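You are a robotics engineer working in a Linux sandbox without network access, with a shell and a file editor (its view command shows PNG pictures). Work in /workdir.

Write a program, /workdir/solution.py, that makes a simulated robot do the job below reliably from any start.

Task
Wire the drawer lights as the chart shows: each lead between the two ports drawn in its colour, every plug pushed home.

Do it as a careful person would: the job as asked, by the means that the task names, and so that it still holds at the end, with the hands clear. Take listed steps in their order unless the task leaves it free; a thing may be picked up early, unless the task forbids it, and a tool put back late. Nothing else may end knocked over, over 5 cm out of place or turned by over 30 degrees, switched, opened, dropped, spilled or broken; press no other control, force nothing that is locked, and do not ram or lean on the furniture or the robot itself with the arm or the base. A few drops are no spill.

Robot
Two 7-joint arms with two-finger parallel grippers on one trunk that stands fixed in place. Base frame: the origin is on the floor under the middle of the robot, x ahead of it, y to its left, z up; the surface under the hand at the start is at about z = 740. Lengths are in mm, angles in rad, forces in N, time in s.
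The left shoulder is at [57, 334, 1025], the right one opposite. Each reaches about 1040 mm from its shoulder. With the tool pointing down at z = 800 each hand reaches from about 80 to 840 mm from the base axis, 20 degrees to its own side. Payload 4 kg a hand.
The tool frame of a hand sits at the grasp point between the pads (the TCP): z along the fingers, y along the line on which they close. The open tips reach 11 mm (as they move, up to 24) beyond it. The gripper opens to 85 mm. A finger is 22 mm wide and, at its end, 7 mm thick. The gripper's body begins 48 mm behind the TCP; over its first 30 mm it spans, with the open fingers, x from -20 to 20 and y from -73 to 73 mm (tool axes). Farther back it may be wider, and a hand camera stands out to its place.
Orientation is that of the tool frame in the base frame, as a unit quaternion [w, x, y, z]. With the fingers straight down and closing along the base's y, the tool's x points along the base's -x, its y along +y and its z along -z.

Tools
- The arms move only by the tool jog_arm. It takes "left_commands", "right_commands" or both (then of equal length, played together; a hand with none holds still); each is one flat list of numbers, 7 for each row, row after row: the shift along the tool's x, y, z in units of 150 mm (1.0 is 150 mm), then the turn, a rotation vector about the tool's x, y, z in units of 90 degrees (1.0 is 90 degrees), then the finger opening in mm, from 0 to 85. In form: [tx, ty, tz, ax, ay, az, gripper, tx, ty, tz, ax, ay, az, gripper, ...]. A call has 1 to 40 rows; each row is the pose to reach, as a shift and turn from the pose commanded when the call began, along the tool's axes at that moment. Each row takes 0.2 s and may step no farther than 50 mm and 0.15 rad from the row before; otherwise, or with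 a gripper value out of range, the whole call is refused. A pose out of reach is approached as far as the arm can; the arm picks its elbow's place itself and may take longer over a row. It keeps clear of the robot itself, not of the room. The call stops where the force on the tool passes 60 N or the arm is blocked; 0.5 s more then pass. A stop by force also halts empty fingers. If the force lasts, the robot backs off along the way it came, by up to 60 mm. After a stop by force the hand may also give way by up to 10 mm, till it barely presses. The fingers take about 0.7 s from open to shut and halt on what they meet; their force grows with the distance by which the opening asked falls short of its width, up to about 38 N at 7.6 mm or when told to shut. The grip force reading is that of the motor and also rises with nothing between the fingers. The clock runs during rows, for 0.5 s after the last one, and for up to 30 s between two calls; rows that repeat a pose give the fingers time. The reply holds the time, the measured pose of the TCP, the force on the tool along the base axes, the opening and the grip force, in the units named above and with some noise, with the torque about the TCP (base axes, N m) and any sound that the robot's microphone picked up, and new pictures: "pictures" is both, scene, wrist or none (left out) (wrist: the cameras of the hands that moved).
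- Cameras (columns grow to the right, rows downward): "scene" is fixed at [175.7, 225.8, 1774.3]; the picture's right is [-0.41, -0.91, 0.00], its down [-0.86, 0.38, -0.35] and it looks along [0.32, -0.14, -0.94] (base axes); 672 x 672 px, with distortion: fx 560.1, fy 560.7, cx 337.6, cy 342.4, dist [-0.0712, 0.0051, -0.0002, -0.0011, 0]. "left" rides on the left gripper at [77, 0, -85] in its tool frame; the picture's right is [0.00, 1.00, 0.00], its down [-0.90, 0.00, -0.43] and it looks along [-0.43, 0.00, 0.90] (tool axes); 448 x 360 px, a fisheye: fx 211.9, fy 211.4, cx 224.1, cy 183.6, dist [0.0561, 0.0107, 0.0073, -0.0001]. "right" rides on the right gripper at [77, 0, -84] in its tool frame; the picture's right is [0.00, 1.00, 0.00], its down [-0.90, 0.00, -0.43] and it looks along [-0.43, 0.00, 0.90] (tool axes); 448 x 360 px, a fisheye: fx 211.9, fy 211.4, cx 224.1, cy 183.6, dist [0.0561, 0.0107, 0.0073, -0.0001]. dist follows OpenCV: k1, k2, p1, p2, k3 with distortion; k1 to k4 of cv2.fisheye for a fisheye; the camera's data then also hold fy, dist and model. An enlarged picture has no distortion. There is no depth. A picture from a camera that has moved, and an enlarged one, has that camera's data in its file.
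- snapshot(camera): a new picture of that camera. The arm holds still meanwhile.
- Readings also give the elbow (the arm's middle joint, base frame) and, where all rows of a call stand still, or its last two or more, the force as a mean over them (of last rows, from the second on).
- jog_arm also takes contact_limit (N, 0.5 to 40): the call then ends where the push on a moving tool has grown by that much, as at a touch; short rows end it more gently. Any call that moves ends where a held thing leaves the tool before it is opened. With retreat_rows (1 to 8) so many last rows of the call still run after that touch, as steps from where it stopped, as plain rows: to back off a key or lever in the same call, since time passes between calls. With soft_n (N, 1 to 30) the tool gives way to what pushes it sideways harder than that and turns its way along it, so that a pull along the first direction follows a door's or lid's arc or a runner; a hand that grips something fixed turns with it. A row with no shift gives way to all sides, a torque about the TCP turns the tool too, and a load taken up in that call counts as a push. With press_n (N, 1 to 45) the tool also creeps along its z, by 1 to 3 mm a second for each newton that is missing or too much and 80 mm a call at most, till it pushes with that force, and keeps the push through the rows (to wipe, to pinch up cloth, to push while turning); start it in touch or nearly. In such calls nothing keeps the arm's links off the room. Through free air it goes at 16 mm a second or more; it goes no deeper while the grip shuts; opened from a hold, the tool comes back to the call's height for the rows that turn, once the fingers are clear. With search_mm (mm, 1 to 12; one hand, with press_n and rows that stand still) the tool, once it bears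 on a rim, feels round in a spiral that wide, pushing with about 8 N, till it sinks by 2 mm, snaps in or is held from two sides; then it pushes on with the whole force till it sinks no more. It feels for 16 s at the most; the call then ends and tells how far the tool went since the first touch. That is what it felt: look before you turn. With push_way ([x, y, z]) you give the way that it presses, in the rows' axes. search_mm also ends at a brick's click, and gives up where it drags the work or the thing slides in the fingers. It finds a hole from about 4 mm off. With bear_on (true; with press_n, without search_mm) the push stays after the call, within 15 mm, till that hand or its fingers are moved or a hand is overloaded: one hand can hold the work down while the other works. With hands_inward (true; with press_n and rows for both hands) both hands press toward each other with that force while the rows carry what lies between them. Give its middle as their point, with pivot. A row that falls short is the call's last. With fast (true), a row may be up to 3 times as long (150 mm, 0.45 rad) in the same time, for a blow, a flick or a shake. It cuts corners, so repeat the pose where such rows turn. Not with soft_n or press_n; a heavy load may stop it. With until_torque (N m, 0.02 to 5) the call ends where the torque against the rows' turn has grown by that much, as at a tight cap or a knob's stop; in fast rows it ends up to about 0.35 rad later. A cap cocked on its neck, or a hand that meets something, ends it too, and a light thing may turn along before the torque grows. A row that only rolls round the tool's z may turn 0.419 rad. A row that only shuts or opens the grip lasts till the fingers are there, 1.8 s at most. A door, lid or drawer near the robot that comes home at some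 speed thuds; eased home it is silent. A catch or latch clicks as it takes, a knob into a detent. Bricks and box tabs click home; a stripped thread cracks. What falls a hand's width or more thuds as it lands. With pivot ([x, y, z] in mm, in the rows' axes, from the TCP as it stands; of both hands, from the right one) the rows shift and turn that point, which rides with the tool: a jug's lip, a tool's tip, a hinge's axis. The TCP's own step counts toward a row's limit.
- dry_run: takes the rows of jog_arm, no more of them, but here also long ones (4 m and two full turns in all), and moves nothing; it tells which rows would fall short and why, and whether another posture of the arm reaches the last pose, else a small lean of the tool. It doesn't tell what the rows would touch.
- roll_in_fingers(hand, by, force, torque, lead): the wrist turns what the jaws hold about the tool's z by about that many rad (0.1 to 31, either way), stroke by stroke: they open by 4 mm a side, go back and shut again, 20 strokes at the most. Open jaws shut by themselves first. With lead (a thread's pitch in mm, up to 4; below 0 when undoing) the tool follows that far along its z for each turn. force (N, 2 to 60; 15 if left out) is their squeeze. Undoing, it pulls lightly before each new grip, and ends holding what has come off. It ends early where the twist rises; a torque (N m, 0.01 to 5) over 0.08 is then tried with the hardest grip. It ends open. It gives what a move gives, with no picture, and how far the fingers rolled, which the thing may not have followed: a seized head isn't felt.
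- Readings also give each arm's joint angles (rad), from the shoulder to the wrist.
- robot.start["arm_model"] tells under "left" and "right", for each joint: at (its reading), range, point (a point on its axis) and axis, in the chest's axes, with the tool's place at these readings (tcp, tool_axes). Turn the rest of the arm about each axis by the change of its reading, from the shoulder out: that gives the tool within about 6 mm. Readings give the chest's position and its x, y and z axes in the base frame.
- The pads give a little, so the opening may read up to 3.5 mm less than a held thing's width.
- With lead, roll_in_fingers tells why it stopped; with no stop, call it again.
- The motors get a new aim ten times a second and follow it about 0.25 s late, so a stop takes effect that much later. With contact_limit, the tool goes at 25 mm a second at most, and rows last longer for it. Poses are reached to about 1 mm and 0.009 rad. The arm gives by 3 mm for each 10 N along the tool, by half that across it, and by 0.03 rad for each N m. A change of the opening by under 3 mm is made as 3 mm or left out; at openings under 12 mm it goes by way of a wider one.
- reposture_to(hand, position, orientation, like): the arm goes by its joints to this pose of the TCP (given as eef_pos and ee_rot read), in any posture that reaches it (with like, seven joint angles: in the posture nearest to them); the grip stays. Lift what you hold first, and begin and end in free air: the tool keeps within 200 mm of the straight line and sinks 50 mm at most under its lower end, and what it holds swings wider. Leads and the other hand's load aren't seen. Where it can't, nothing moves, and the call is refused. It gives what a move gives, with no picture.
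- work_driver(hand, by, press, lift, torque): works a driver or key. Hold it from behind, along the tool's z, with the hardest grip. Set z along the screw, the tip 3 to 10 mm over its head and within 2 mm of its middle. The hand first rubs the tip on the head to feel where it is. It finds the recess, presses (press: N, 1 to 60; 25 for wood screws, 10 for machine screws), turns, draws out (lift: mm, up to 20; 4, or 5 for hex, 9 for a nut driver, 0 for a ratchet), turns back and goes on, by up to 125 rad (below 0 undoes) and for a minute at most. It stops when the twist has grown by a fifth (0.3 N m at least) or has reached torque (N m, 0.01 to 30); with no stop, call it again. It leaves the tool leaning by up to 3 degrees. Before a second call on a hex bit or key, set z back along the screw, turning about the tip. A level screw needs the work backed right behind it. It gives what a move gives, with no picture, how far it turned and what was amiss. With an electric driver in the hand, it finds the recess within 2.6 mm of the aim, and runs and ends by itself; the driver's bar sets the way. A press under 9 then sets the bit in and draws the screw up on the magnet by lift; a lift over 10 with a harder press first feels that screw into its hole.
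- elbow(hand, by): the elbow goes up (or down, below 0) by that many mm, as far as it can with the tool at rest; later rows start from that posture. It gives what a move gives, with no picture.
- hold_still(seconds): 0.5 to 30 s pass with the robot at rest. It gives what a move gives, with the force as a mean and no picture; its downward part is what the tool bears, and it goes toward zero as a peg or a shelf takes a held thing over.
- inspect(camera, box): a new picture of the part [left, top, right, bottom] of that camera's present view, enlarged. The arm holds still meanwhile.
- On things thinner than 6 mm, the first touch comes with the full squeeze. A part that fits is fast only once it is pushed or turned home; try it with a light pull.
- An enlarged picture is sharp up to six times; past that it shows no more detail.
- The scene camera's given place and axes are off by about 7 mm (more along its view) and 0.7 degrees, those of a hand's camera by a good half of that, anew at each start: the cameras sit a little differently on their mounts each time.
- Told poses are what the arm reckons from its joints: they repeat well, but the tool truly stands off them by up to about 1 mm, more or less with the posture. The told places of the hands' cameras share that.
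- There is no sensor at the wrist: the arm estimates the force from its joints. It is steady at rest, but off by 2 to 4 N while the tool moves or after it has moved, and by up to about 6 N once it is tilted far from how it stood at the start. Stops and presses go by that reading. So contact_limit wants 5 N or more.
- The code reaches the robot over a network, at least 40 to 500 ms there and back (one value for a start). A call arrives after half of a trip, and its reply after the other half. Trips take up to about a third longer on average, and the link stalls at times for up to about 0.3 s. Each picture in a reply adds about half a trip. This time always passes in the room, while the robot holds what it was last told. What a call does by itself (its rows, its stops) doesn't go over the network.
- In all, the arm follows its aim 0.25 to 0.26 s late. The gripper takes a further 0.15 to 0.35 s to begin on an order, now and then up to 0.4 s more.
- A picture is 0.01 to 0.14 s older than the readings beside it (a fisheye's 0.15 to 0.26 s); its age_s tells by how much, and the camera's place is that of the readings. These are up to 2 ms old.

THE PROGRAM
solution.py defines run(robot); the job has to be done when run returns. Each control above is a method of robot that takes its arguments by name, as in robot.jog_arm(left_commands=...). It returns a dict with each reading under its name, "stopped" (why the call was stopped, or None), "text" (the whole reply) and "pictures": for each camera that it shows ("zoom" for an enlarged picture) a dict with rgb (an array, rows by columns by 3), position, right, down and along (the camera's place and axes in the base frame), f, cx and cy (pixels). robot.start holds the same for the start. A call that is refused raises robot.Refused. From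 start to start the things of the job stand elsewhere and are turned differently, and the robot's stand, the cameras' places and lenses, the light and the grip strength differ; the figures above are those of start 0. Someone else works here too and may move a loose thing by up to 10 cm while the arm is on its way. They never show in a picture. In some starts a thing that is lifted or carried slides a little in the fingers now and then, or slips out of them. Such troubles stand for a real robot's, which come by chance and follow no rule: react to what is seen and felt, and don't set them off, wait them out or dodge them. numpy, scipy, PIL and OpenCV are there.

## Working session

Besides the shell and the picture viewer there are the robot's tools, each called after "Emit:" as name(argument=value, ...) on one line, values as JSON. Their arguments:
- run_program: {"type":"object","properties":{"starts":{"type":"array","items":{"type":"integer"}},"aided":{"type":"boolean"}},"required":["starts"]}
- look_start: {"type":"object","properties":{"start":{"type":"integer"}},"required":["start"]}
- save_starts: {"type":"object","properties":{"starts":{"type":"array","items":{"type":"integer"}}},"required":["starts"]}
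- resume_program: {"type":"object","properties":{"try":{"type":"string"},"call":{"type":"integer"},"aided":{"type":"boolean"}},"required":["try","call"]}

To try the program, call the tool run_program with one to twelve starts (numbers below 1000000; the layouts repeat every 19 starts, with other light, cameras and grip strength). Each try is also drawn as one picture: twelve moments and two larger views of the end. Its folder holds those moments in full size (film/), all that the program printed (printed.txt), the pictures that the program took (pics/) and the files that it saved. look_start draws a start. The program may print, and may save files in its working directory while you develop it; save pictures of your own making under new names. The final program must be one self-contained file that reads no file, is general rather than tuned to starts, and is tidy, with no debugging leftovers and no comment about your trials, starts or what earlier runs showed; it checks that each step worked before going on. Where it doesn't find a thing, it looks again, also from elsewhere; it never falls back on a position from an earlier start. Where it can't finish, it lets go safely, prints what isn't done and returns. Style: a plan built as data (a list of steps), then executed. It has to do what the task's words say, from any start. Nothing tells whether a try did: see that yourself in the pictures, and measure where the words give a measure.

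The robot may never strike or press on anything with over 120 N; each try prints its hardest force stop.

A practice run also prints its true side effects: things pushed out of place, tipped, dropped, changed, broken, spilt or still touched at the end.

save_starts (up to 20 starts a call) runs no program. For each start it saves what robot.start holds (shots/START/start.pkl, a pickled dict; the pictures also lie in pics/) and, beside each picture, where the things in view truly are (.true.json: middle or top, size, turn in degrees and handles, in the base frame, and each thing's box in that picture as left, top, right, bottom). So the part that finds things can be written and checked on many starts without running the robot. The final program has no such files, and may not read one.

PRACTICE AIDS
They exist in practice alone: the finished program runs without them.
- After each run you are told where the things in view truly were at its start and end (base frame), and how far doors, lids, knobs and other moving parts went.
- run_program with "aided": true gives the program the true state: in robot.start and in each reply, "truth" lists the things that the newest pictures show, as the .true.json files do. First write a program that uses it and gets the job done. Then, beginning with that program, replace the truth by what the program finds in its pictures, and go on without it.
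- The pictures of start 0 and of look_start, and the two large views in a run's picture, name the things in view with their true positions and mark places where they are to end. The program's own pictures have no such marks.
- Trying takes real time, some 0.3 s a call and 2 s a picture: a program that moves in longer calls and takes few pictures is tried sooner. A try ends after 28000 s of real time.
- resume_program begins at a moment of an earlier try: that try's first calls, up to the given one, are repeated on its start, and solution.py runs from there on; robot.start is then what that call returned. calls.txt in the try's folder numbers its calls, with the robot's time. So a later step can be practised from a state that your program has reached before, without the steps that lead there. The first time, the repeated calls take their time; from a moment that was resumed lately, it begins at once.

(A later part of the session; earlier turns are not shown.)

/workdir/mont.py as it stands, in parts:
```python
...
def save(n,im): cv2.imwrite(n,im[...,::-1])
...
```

```bash
cd /workdir && md5sum solution.py final_037.py && ls && ls runs 2>/dev/null | tail -30
```

```text
5ecc3949b748e6570ea54aa1c61d2576  solution.py
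5ecc3949b748e6570ea54aa1c61d2576  final_037.py
base.py
build.sh
calls.py
dev_rec.py
e1.py
e10.py
e11.py
e12.py
e13.py
e2.py
e3.py
e4.py
e5.py
e6.py
e7.py
e8.py
e9.py
ed1.py
ed10.py
ed11.py
ed2.py
ed3.py
ed4.py
ed5.py
ed6.py
ed7.py
ed8.py
ed9.py
final.sh
final_037.py
lay.py
lib.py
lint.py
mont.py
pics
resume.sh
runs
sh.py
sh2.py
shm.py
shots
solution.py
src
src_015
src_018
src_022
src_029
src_034
src_036
st.py
start0
sub.py
t1.py
t10.py
t11.py
t12.py
t13.py
t14.py
t15.py
t16.py
t2.py
t3.py
t4.py
t5.py
t6.py
t7.py
t8.py
t9.py
tr.py
v
x1.py
x2.py
x3.py
x4.py
x5.py
x6.py
x7.py
030_start30
031_start30
032_start30
033_start30
034_start116
034_start119
034_start121
034_start123
034_start124
034_start125
034_start127
034_start129
034_start130
034_start131
034_start132
034_start144
035_start130
036_start130
037_start1900
037_start1901
037_start1903
037_start1904
037_start1906
037_start1908
037_start1911
037_start1912
037_start1914
037_start1915
037_start1917
037_start1918
```

```bash
cd /workdir && ls -la runs/037_start1911 runs/037_start1900; cat runs/037_start1911/printed.txt
```

```text
runs/037_start1900:
total 1240
drwxr-xr-x  2 agent agent    4096 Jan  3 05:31 .
drwxr-xr-x 86 agent agent    4096 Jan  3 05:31 ..
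-rw-r--r--  1 agent agent   15332 Jan  1  1970 calls.txt
-rw-r--r--  1 agent agent 1154018 Jan  1  1970 film.png
-rw-r--r--  1 agent agent      21 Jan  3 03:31 printed.txt
-rw-r--r--  1 agent agent   82708 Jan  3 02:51 solution.py

runs/037_start1911:
total 1248
drwxr-xr-x  2 agent agent    4096 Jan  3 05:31 .
drwxr-xr-x 86 agent agent    4096 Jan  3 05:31 ..
-rw-r--r--  1 agent agent   42679 Jan  1  1970 calls.txt
-rw-r--r--  1 agent agent 1133094 Jan  1  1970 film.png
-rw-r--r--  1 agent agent    1223 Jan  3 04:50 printed.txt
-rw-r--r--  1 agent agent   82708 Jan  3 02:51 solution.py
the first black plug: the green lead came along with it
the first black plug: the green plug has shifted in the fingers
the first black plug: the black plug does not lie as it seemed
the first black plug: the fingers shut to 4 mm, not on the black plug alone
the first black plug: the black plug has shifted in the fingers
the first black plug: the green lead came along with it
the first black plug: the green lead came along with it
the first black plug: the black plug has shifted in the fingers
making room for the purple lead: the green lead is caught
the first purple plug: the left arm fell short of [620. 127. 769.]
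the second green plug: the green plug has shifted in the fingers
the second green plug: the lead had to be moved to a better place first
the second green plug: the green plug did not go into its port
the second green plug: the green plug did not go into its port
the second green plug: the green plug did not go into its port
the second green plug: the green plug did not go into its port
the second green plug: the green plug did not go into its port
the second green plug: the green plug did not go into its port
the second green plug: the green plug did not go into its port
All leads are wired.
```

View /workdir/runs/037_start1911/film.png

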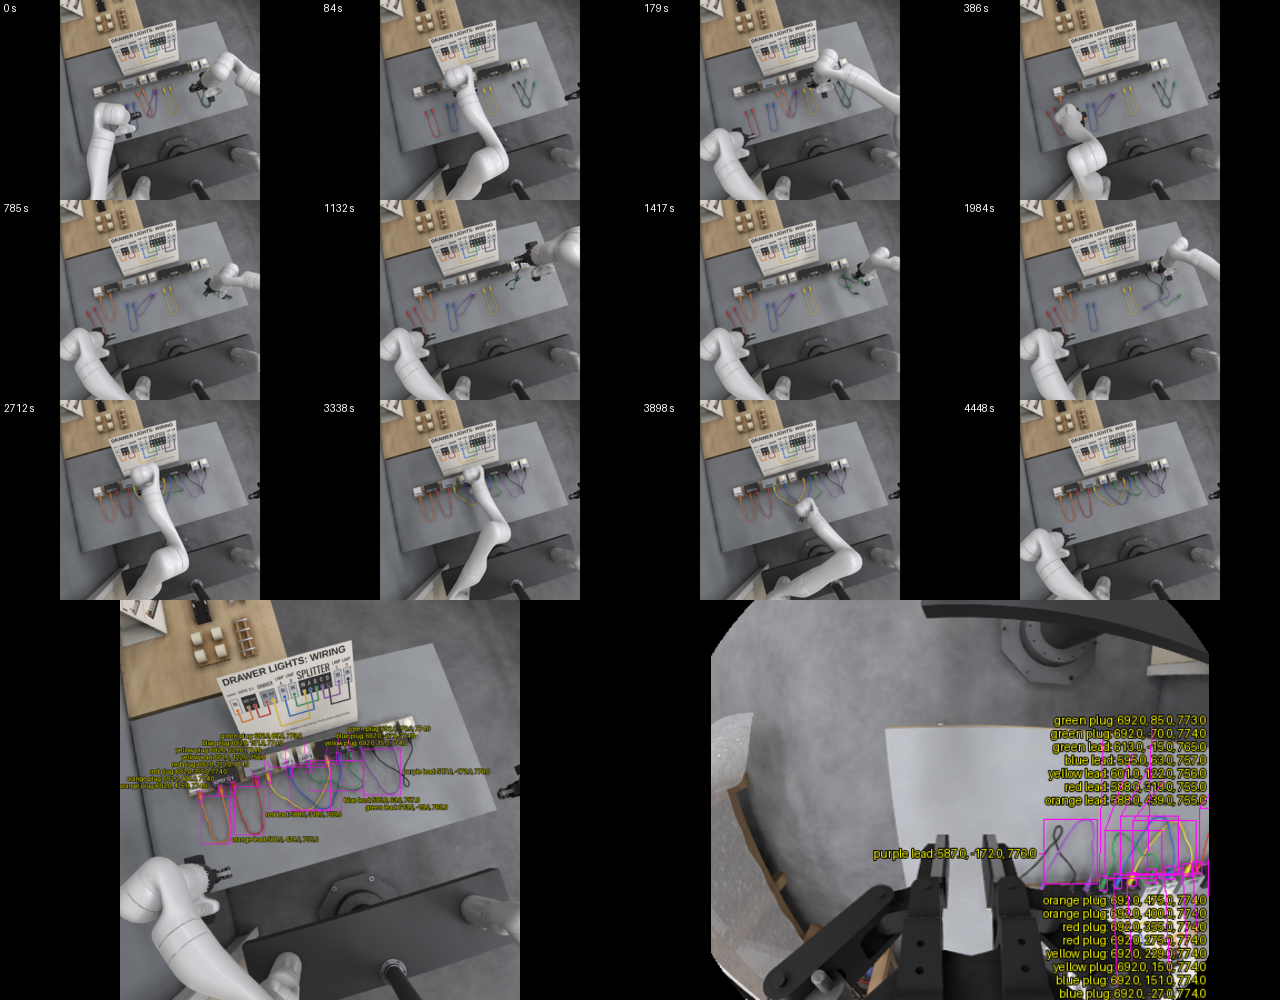

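```bash
cd /workdir && python3 -c "
from PIL import Image
import glob
fs=sorted(glob.glob('runs/037_*/film.png'))
W=Image.new('RGB',(1600,1200))
for i,f in enumerate(fs):
    im=Image.open(f).convert('RGB')
    c=im.crop((1020,400,1220,600)).resize((400,400),Image.LANCZOS)
    W.paste(c,((i%4)*400,(i//4)*400))
W.save('v/ends037.png'); print(im.size)
"
```

```text
(1280, 1000)
```

View /workdir/v/ends037.png

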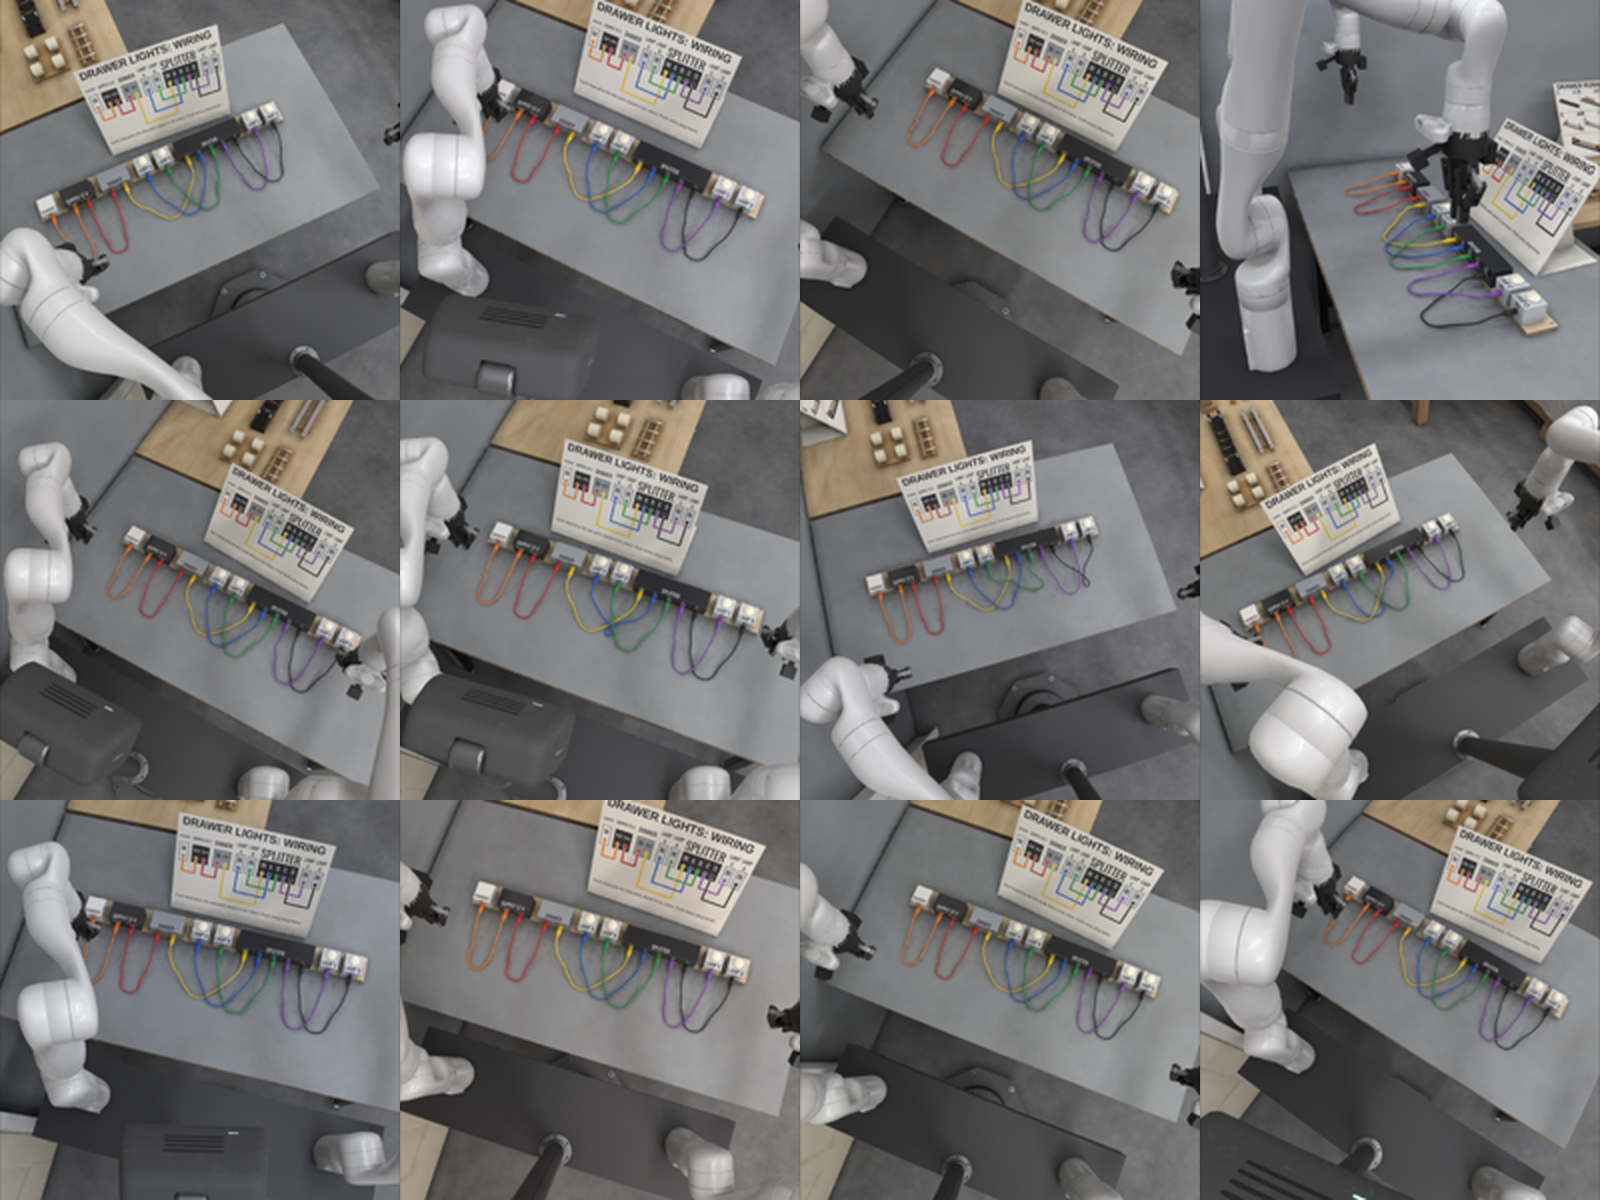

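Emit:
run_program(starts=[1902,1905,1907,1909,1910,1913,1916,1930,1949,1922])

```text
start 1902: the program ran to its end; ended at 1513 s after 732 calls; force stops 0; side effects: none; picture: runs/038_start1902/film.png
truly, at the start (base frame, mm): orange lead middle [336.0, 185.0, 743.0]; orange plug middle [444.0, 198.0, 746.0], turned -95.0 degrees; orange plug middle [440.0, 153.0, 746.0], turned -95.0 degrees; red lead middle [453.0, 453.0, 743.0]; red plug middle [553.0, 497.0, 746.0], turned -78.0 degrees; red plug middle [562.0, 452.0, 746.0], turned -78.0 degrees; yellow lead middle [421.0, -101.0, 743.0]; yellow plug middle [499.0, -25.0, 746.0], turned -58.0 degrees; yellow plug middle [523.0, -64.0, 746.0], turned -58.0 degrees; blue lead middle [336.0, 359.0, 743.0]; blue plug middle [442.0, 333.0, 746.0], turned -116.0 degrees; blue plug middle [422.0, 292.0, 746.0], turned -116.0 degrees; green lead middle [364.0, -229.0, 743.0]; green plug middle [472.0, -208.0, 746.0], turned -92.0 degrees; green plug middle [470.0, -256.0, 746.0], turned -87.0 degrees; purple lead middle [373.0, 72.0, 743.0]
truly, at the end (base frame, mm): orange lead middle [488.0, 439.0, 756.0]; orange plug middle [592.0, 475.0, 774.0], turned -90.0 degrees; orange plug middle [592.0, 400.0, 774.0], turned -90.0 degrees; red lead middle [488.0, 319.0, 754.0]; red plug middle [592.0, 355.0, 774.0], turned -90.0 degrees; red plug middle [592.0, 275.0, 774.0], turned -90.0 degrees; yellow lead middle [502.0, 122.0, 755.0]; yellow plug middle [592.0, 229.0, 774.0], turned -89.0 degrees; yellow plug middle [592.0, 15.0, 774.0], turned -91.0 degrees; blue lead middle [495.0, 64.0, 756.0]; blue plug middle [592.0, 152.0, 774.0], turned -90.0 degrees; blue plug middle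 [592.0, -27.0, 774.0], turned -91.0 degrees; green lead middle [492.0, 10.0, 756.0]; green plug middle [591.0, 85.0, 773.0], turned -90.0 degrees; green plug middle [592.0, -69.0, 774.0], turned -90.0 degrees; purple lead middle [489.0, -170.0, 757.0]
All leads are wired.

start 1905: the program ran to its end; ended at 1640 s after 806 calls; force stops 0; side effects: none; picture: runs/038_start1905/film.png
truly, at the start (base frame, mm): orange lead middle [542.0, 171.0, 743.0]; orange plug middle [647.0, 142.0, 746.0], turned -117.0 degrees; orange plug middle [626.0, 102.0, 746.0], turned -117.0 degrees; red lead middle [390.0, 361.0, 742.0]; red plug middle [498.0, 379.0, 746.0], turned -93.0 degrees; red plug middle [496.0, 333.0, 746.0], turned -93.0 degrees; yellow lead middle [459.0, -114.0, 744.0]; yellow plug middle [546.0, -41.0, 747.0], turned -59.0 degrees; yellow plug middle [560.0, -86.0, 747.0], turned -59.0 degrees; blue lead middle [411.0, 231.0, 743.0]; blue plug middle [507.0, 283.0, 746.0], turned -74.0 degrees; blue plug middle [519.0, 239.0, 746.0], turned -74.0 degrees; green lead middle [427.0, -209.0, 743.0]; green plug middle [533.0, -237.0, 746.0], turned -117.0 degrees; green plug middle [512.0, -278.0, 746.0], turned -117.0 degrees; purple lead middle [550.0, -51.0, 743.0]
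truly, at the end (base frame, mm): orange lead middle [587.0, 388.0, 756.0]; orange plug middle [692.0, 425.0, 774.0], turned -90.0 degrees; orange plug middle [692.0, 350.0, 774.0], turned -90.0 degrees; red lead middle [587.0, 268.0, 755.0]; red plug middle [692.0, 305.0, 774.0], turned -90.0 degrees; red plug middle [692.0, 225.0, 773.0], turned -90.0 degrees; yellow lead middle [601.0, 73.0, 755.0]; yellow plug middle [692.0, 180.0, 774.0], turned -89.0 degrees; yellow plug middle [692.0, -35.0, 774.0], turned -91.0 degrees; blue lead middle [595.0, 14.0, 755.0]; blue plug middle [692.0, 102.0, 774.0], turned -90.0 degrees; blue plug middle [692.0, -77.0, 773.0], turned -90.0 degrees; green lead middle [592.0, -42.0, 755.0]; green plug middle [692.0, 35.0, 774.0], turned -90.0 degrees; green plug middle [692.0, -119.0, 774.0], turned -90.0 degrees; purple lead middle [589.0, -217.0, 757.0]
the second black plug: the black plug has shifted in the fingers
All leads are wired.

start 1907: the program ran to its end; ended at 1794 s after 797 calls; force stops 0; side effects: none; picture: runs/038_start1907/film.png
truly, at the start (base frame, mm): orange lead middle [400.0, 241.0, 743.0]; orange plug middle [506.0, 260.0, 746.0], turned -88.0 degrees; orange plug middle [508.0, 214.0, 746.0], turned -88.0 degrees; red lead middle [303.0, 451.0, 743.0]; red plug middle [346.0, 550.0, 746.0], turned -39.0 degrees; red plug middle [392.0, 521.0, 746.0], turned -41.0 degrees; yellow lead middle [305.0, -1.0, 743.0]; yellow plug middle [412.0, 24.0, 746.0], turned -89.0 degrees; yellow plug middle [413.0, -22.0, 746.0], turned -89.0 degrees; blue lead middle [318.0, 381.0, 744.0]; blue plug middle [421.0, 328.0, 746.0], turned -124.0 degrees; blue plug middle [390.0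, 314.0, 746.0], turned -114.0 degrees; green lead middle [402.0, -258.0, 743.0]; green plug middle [494.0, -200.0, 746.0], turned -70.0 degrees; green plug middle [510.0, -243.0, 746.0], turned -70.0 degrees; purple lead middle [339.0, 161.0, 743.0]
truly, at the end (base frame, mm): orange lead middle [438.0, 493.0, 756.0]; orange plug middle [542.0, 525.0, 774.0], turned -90.0 degrees; orange plug middle [542.0, 450.0, 774.0], turned -90.0 degrees; red lead middle [438.0, 369.0, 754.0]; red plug middle [542.0, 405.0, 774.0], turned -90.0 degrees; red plug middle [542.0, 325.0, 774.0], turned -90.0 degrees; yellow lead middle [451.0, 172.0, 755.0]; yellow plug middle [542.0, 279.0, 774.0], turned -89.0 degrees; yellow plug middle [542.0, 65.0, 774.0], turned -91.0 degrees; blue lead middle [446.0, 112.0, 757.0]; blue plug middle [542.0, 23.0, 774.0], turned 89.0 degrees; blue plug middle [542.0, 202.0, 774.0], turned 91.0 degrees; green lead middle [442.0, 60.0, 757.0]; green plug middle [542.0, 135.0, 774.0], turned -90.0 degrees; green plug middle [542.0, -19.0, 774.0], turned -90.0 degrees; purple lead middle [439.0, -117.0, 757.0]
the first blue plug: the blue plug has shifted in the fingers
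All leads are wired.

start 1909: the program ran to its end; ended at 1469 s after 735 calls; force stops 0; side effects: none; picture: runs/038_start1909/film.png
truly, at the start (base frame, mm): orange lead middle [318.0, 174.0, 744.0]; orange plug middle [420.0, 171.0, 747.0], turned -106.0 degrees; orange plug middle [425.0, 142.0, 746.0], turned -98.0 degrees; red lead middle [307.0, 399.0, 743.0]; red plug middle [416.0, 408.0, 746.0], turned -97.0 degrees; red plug middle [410.0, 362.0, 746.0], turned -97.0 degrees; yellow lead middle [394.0, -31.0, 743.0]; yellow plug middle [493.0, -76.0, 746.0], turned -126.0 degrees; yellow plug middle [466.0, -113.0, 746.0], turned -126.0 degrees; blue lead middle [347.0, 225.0, 744.0]; blue plug middle [447.0, 270.0, 746.0], turned -76.0 degrees; blue plug middle [455.0, 230.0, 746.0], turned -77.0 degrees; green lead middle [421.0, -248.0, 743.0]; green plug middle [529.0, -276.0, 746.0], turned -124.0 degrees; green plug middle [504.0, -314.0, 746.0], turned -124.0 degrees; purple lead middle [442.0, 90.0, 743.0]
truly, at the end (base frame, mm): orange lead middle [488.0, 389.0, 756.0]; orange plug middle [592.0, 425.0, 774.0], turned -90.0 degrees; orange plug middle [592.0, 350.0, 774.0], turned -90.0 degrees; red lead middle [488.0, 269.0, 754.0]; red plug middle [592.0, 305.0, 774.0], turned -90.0 degrees; red plug middle [592.0, 225.0, 774.0], turned -90.0 degrees; yellow lead middle [501.0, 72.0, 755.0]; yellow plug middle [592.0, 180.0, 774.0], turned -89.0 degrees; yellow plug middle [592.0, -35.0, 774.0], turned -90.0 degrees; blue lead middle [495.0, 12.0, 756.0]; blue plug middle [592.0, 102.0, 774.0], turned -90.0 degrees; blue plug middle [592.0, -77.0, 774.0], turned -90.0 degrees; green lead middle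 [492.0, -47.0, 757.0]; green plug middle [592.0, 35.0, 774.0], turned -90.0 degrees; green plug middle [592.0, -119.0, 774.0], turned -90.0 degrees; purple lead middle [489.0, -226.0, 758.0]
All leads are wired.

start 1910: the program ran to its end; ended at 1629 s after 741 calls; force stops 0; side effects: none; picture: runs/038_start1910/film.png
truly, at the start (base frame, mm): orange lead middle [551.0, 268.0, 743.0]; orange plug middle [660.0, 277.0, 746.0], turned -97.0 degrees; orange plug middle [655.0, 232.0, 746.0], turned -97.0 degrees; red lead middle [435.0, 457.0, 743.0]; red plug middle [540.0, 487.0, 746.0], turned -86.0 degrees; red plug middle [543.0, 441.0, 746.0], turned -86.0 degrees; yellow lead middle [456.0, 29.0, 743.0]; yellow plug middle [562.0, 54.0, 746.0], turned -89.0 degrees; yellow plug middle [563.0, 8.0, 747.0], turned -89.0 degrees; blue lead middle [522.0, 348.0, 743.0]; blue plug middle [620.0, 395.0, 746.0], turned -77.0 degrees; blue plug middle [631.0, 350.0, 746.0], turned -77.0 degrees; green lead middle [526.0, -232.0, 743.0]; green plug middle [630.0, -199.0, 746.0], turned -84.0 degrees; green plug middle [635.0, -245.0, 746.0], turned -84.0 degrees; purple lead middle [469.0, 219.0, 743.0]
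truly, at the end (base frame, mm): orange lead middle [587.0, 489.0, 755.0]; orange plug middle [692.0, 525.0, 774.0], turned -90.0 degrees; orange plug middle [692.0, 450.0, 773.0], turned -90.0 degrees; red lead middle [588.0, 368.0, 754.0]; red plug middle [692.0, 405.0, 774.0], turned -90.0 degrees; red plug middle [692.0, 325.0, 774.0], turned -90.0 degrees; yellow lead middle [601.0, 172.0, 755.0]; yellow plug middle [692.0, 280.0, 774.0], turned -89.0 degrees; yellow plug middle [692.0, 65.0, 774.0], turned -90.0 degrees; blue lead middle [595.0, 114.0, 756.0]; blue plug middle [692.0, 202.0, 774.0], turned -89.0 degrees; blue plug middle [692.0, 23.0, 773.0], turned -90.0 degrees; green lead middle [592.0, 58.0, 756.0]; green plug middle [692.0, 135.0, 774.0], turned -90.0 degrees; green plug middle [692.0, -19.0, 774.0], turned -90.0 degrees; purple lead middle [589.0, -121.0, 755.0]
All leads are wired.

start 1913: the program ran to its end; ended at 1624 s after 730 calls; force stops 0; side effects: none; picture: runs/038_start1913/film.png
truly, at the start (base frame, mm): orange lead middle [442.0, 98.0, 743.0]; orange plug middle [539.0, 148.0, 746.0], turned -75.0 degrees; orange plug middle [551.0, 104.0, 746.0], turned -75.0 degrees; red lead middle [481.0, 388.0, 743.0]; red plug middle [590.0, 396.0, 746.0], turned -98.0 degrees; red plug middle [584.0, 351.0, 746.0], turned -98.0 degrees; yellow lead middle [505.0, -78.0, 743.0]; yellow plug middle [604.0, -125.0, 746.0], turned -128.0 degrees; yellow plug middle [576.0, -162.0, 746.0], turned -128.0 degrees; blue lead middle [412.0, 228.0, 743.0]; blue plug middle [514.0, 267.0, 746.0], turned -81.0 degrees; blue plug middle [521.0, 221.0, 746.0], turned -81.0 degrees; green lead middle [375.0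, -352.0, 743.0]; green plug middle [474.0, -306.0, 746.0], turned -77.0 degrees; green plug middle [484.0, -351.0, 746.0], turned -77.0 degrees; purple lead middle [499.0, 12.0, 743.0]
truly, at the end (base frame, mm): orange lead middle [538.0, 339.0, 756.0]; orange plug middle [642.0, 375.0, 774.0], turned -90.0 degrees; orange plug middle [642.0, 300.0, 774.0], turned -90.0 degrees; red lead middle [538.0, 219.0, 753.0]; red plug middle [642.0, 255.0, 774.0], turned -90.0 degrees; red plug middle [642.0, 175.0, 774.0], turned -90.0 degrees; yellow lead middle [551.0, 22.0, 755.0]; yellow plug middle [642.0, 129.0, 774.0], turned -89.0 degrees; yellow plug middle [642.0, -85.0, 774.0], turned -91.0 degrees; blue lead middle [545.0, -36.0, 756.0]; blue plug middle [642.0, 51.0, 774.0], turned -89.0 degrees; blue plug middle [642.0, -127.0, 774.0], turned -91.0 degrees; green lead middle [542.0, -90.0, 755.0]; green plug middle [642.0, -15.0, 774.0], turned -90.0 degrees; green plug middle [642.0, -169.0, 774.0], turned -90.0 degrees; purple lead middle [539.0, -271.0, 756.0]
All leads are wired.

start 1916: the program ran to its end; ended at 1361 s after 698 calls; force stops 0; side effects: none; picture: runs/038_start1916/film.png
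truly, at the start (base frame, mm): orange lead middle [484.0, 293.0, 745.0]; orange plug middle [595.0, 294.0, 746.0], turned -97.0 degrees; orange plug middle [582.0, 251.0, 747.0], turned -100.0 degrees; red lead middle [336.0, 467.0, 742.0]; red plug middle [439.0, 504.0, 746.0], turned -82.0 degrees; red plug middle [445.0, 458.0, 746.0], turned -82.0 degrees; yellow lead middle [441.0, 72.0, 743.0]; yellow plug middle [549.0, 56.0, 746.0], turned -111.0 degrees; yellow plug middle [532.0, 13.0, 746.0], turned -111.0 degrees; blue lead middle [483.0, 365.0, 743.0]; blue plug middle [579.0, 421.0, 746.0], turned -69.0 degrees; blue plug middle [590.0, 375.0, 746.0], turned -76.0 degrees; green lead middle [511.0, -239.0, 743.0]; green plug middle [583.0, -156.0, 746.0], turned -53.0 degrees; green plug middle [610.0, -193.0, 746.0], turned -53.0 degrees; purple lead middle [504.0, 222.0, 744.0]
truly, at the end (base frame, mm): orange lead middle [538.0, 485.0, 756.0]; orange plug middle [642.0, 525.0, 774.0], turned -90.0 degrees; orange plug middle [642.0, 450.0, 774.0], turned -90.0 degrees; red lead middle [538.0, 367.0, 755.0]; red plug middle [642.0, 405.0, 774.0], turned -90.0 degrees; red plug middle [642.0, 325.0, 774.0], turned -90.0 degrees; yellow lead middle [551.0, 172.0, 755.0]; yellow plug middle [642.0, 280.0, 774.0], turned -90.0 degrees; yellow plug middle [642.0, 65.0, 774.0], turned -90.0 degrees; blue lead middle [545.0, 113.0, 755.0]; blue plug middle [642.0, 202.0, 774.0], turned -90.0 degrees; blue plug middle [642.0, 23.0, 774.0], turned -91.0 degrees; green lead middle [542.0, 58.0, 755.0]; green plug middle [642.0, 135.0, 774.0], turned -90.0 degrees; green plug middle [642.0, -19.0, 774.0], turned -90.0 degrees; purple lead middle [539.0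, -122.0, 756.0]
All leads are wired.

start 1930: the program ran to its end; ended at 3055 s after 1319 calls; force stops 0; side effects: none; picture: runs/038_start1930/film.png
truly, at the start (base frame, mm): orange lead middle [550.0, 182.0, 744.0]; orange plug middle [653.0, 218.0, 746.0], turned -83.0 degrees; orange plug middle [660.0, 175.0, 746.0], turned -85.0 degrees; red lead middle [476.0, 434.0, 743.0]; red plug middle [581.0, 465.0, 746.0], turned -86.0 degrees; red plug middle [585.0, 419.0, 746.0], turned -86.0 degrees; yellow lead middle [522.0, 3.0, 743.0]; yellow plug middle [628.0, 32.0, 746.0], turned -87.0 degrees; yellow plug middle [630.0, -14.0, 746.0], turned -87.0 degrees; blue lead middle [482.0, 296.0, 743.0]; blue plug middle [591.0, 308.0, 746.0], turned -96.0 degrees; blue plug middle [586.0, 263.0, 746.0], turned -96.0 degrees; green lead middle [504.0, -256.0, 745.0]; green plug middle [616.0, -282.0, 746.0], turned -114.0 degrees; green plug middle [576.0, -337.0, 746.0], turned -122.0 degrees; purple lead middle [539.0, 137.0, 744.0]
truly, at the end (base frame, mm): orange lead middle [588.0, 440.0, 756.0]; orange plug middle [692.0, 475.0, 774.0], turned -90.0 degrees; orange plug middle [692.0, 400.0, 774.0], turned -90.0 degrees; red lead middle [588.0, 319.0, 756.0]; red plug middle [692.0, 355.0, 774.0], turned -90.0 degrees; red plug middle [692.0, 275.0, 774.0], turned -91.0 degrees; yellow lead middle [601.0, 122.0, 756.0]; yellow plug middle [692.0, 230.0, 774.0], turned -89.0 degrees; yellow plug middle [692.0, 15.0, 774.0], turned -91.0 degrees; blue lead middle [595.0, 64.0, 756.0]; blue plug middle [692.0, 152.0, 774.0], turned -89.0 degrees; blue plug middle [692.0, -27.0, 774.0], turned -91.0 degrees; green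 lead middle [684.0, 58.0, 785.0]; green plug middle [692.0, 85.0, 774.0], turned -78.0 degrees; green plug middle [692.0, -69.0, 774.0], turned 83.0 degrees; purple lead middle [589.0, -174.0, 762.0]
the first black plug: the green lead came along with it
the first black plug: the green plug has shifted in the fingers
the first black plug: the green lead came along with it
the first black plug: the green lead came along with it
the second black plug: the black plug did not go into its port
the first green plug: the green lead is caught
the first green plug: the green lead is caught
the first green plug: the green lead is caught
port 12 from the left (black): it has no plug yet
port 12 from the left (black): it has no plug yet
All leads are wired.

start 1949: the program ran to its end; ended at 3037 s after 1124 calls; force stops 0; side effects: none; picture: runs/038_start1949/film.png
truly, at the start (base frame, mm): orange lead middle [550.0, 182.0, 744.0]; orange plug middle [653.0, 218.0, 746.0], turned -83.0 degrees; orange plug middle [660.0, 175.0, 746.0], turned -85.0 degrees; red lead middle [477.0, 434.0, 743.0]; red plug middle [582.0, 465.0, 746.0], turned -86.0 degrees; red plug middle [585.0, 419.0, 746.0], turned -86.0 degrees; yellow lead middle [522.0, 3.0, 743.0]; yellow plug middle [628.0, 31.0, 746.0], turned -87.0 degrees; yellow plug middle [630.0, -15.0, 746.0], turned -87.0 degrees; blue lead middle [483.0, 296.0, 743.0]; blue plug middle [591.0, 308.0, 746.0], turned -96.0 degrees; blue plug middle [586.0, 262.0, 746.0], turned -96.0 degrees; green lead middle [504.0, -256.0, 745.0]; green plug middle [616.0, -282.0, 746.0], turned -114.0 degrees; green plug middle [576.0, -337.0, 746.0], turned -122.0 degrees; purple lead middle [539.0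, 136.0, 744.0]
truly, at the end (base frame, mm): orange lead middle [588.0, 439.0, 755.0]; orange plug middle [692.0, 475.0, 774.0], turned -90.0 degrees; orange plug middle [692.0, 400.0, 773.0], turned -90.0 degrees; red lead middle [588.0, 318.0, 754.0]; red plug middle [692.0, 355.0, 774.0], turned -90.0 degrees; red plug middle [692.0, 275.0, 773.0], turned -90.0 degrees; yellow lead middle [601.0, 122.0, 755.0]; yellow plug middle [692.0, 230.0, 774.0], turned -89.0 degrees; yellow plug middle [692.0, 15.0, 774.0], turned -90.0 degrees; blue lead middle [595.0, 61.0, 756.0]; blue plug middle [692.0, 152.0, 774.0], turned -89.0 degrees; blue plug middle [692.0, -27.0, 774.0], turned -90.0 degrees; green lead middle [606.0, 23.0, 769.0]; green plug middle [691.0, -69.0, 774.0], turned -88.0 degrees; green plug middle [692.0, 85.0, 774.0], turned -90.0 degrees; purple lead middle [589.0, -169.0, 756.0]
the first black plug: the green lead came along with it
the first black plug: the green plug has shifted in the fingers
the first black plug: the green lead came along with it
the first black plug: the black plug has shifted in the fingers
the first black plug: the green lead came along with it
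the first black plug: the black lead has slipped out of the fingers
All leads are wired.

start 1922: the program ran to its end; ended at 1728 s after 803 calls; force stops 0; side effects: none; picture: runs/038_start1922/film.png
truly, at the start (base frame, mm): orange lead middle [418.0, 179.0, 744.0]; orange plug middle [524.0, 156.0, 746.0], turned -115.0 degrees; orange plug middle [513.0, 135.0, 747.0], turned -103.0 degrees; red lead middle [493.0, 316.0, 743.0]; red plug middle [573.0, 391.0, 746.0], turned -58.0 degrees; red plug middle [596.0, 352.0, 746.0], turned -61.0 degrees; yellow lead middle [437.0, -79.0, 744.0]; yellow plug middle [547.0, -82.0, 746.0], turned -104.0 degrees; yellow plug middle [534.0, -127.0, 746.0], turned -103.0 degrees; blue lead middle [495.0, 222.0, 744.0]; blue plug middle [603.0, 209.0, 746.0], turned -108.0 degrees; blue plug middle [588.0, 166.0, 746.0], turned -111.0 degrees; green lead middle [346.0, -211.0, 743.0]; green plug middle [451.0, -181.0, 746.0], turned -86.0 degrees; green plug middle [454.0, -227.0, 746.0], turned -86.0 degrees; purple lead middle [486.0, 133.0, 743.0]
truly, at the end (base frame, mm): orange lead middle [538.0, 389.0, 755.0]; orange plug middle [642.0, 425.0, 774.0], turned -90.0 degrees; orange plug middle [642.0, 350.0, 773.0], turned -90.0 degrees; red lead middle [537.0, 263.0, 756.0]; red plug middle [642.0, 305.0, 774.0], turned -90.0 degrees; red plug middle [642.0, 225.0, 774.0], turned -90.0 degrees; yellow lead middle [551.0, 72.0, 755.0]; yellow plug middle [642.0, 179.0, 774.0], turned -89.0 degrees; yellow plug middle [642.0, -35.0, 774.0], turned -91.0 degrees; blue lead middle [546.0, 13.0, 755.0]; blue plug middle [642.0, 102.0, 774.0], turned -89.0 degrees; blue plug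 middle [642.0, -77.0, 774.0], turned -91.0 degrees; green lead middle [542.0, -41.0, 756.0]; green plug middle [642.0, 35.0, 774.0], turned -90.0 degrees; green plug middle [642.0, -119.0, 774.0], turned -90.0 degrees; purple lead middle [539.0, -218.0, 756.0]
the first black plug: the yellow lead came along with it
All leads are wired.
```

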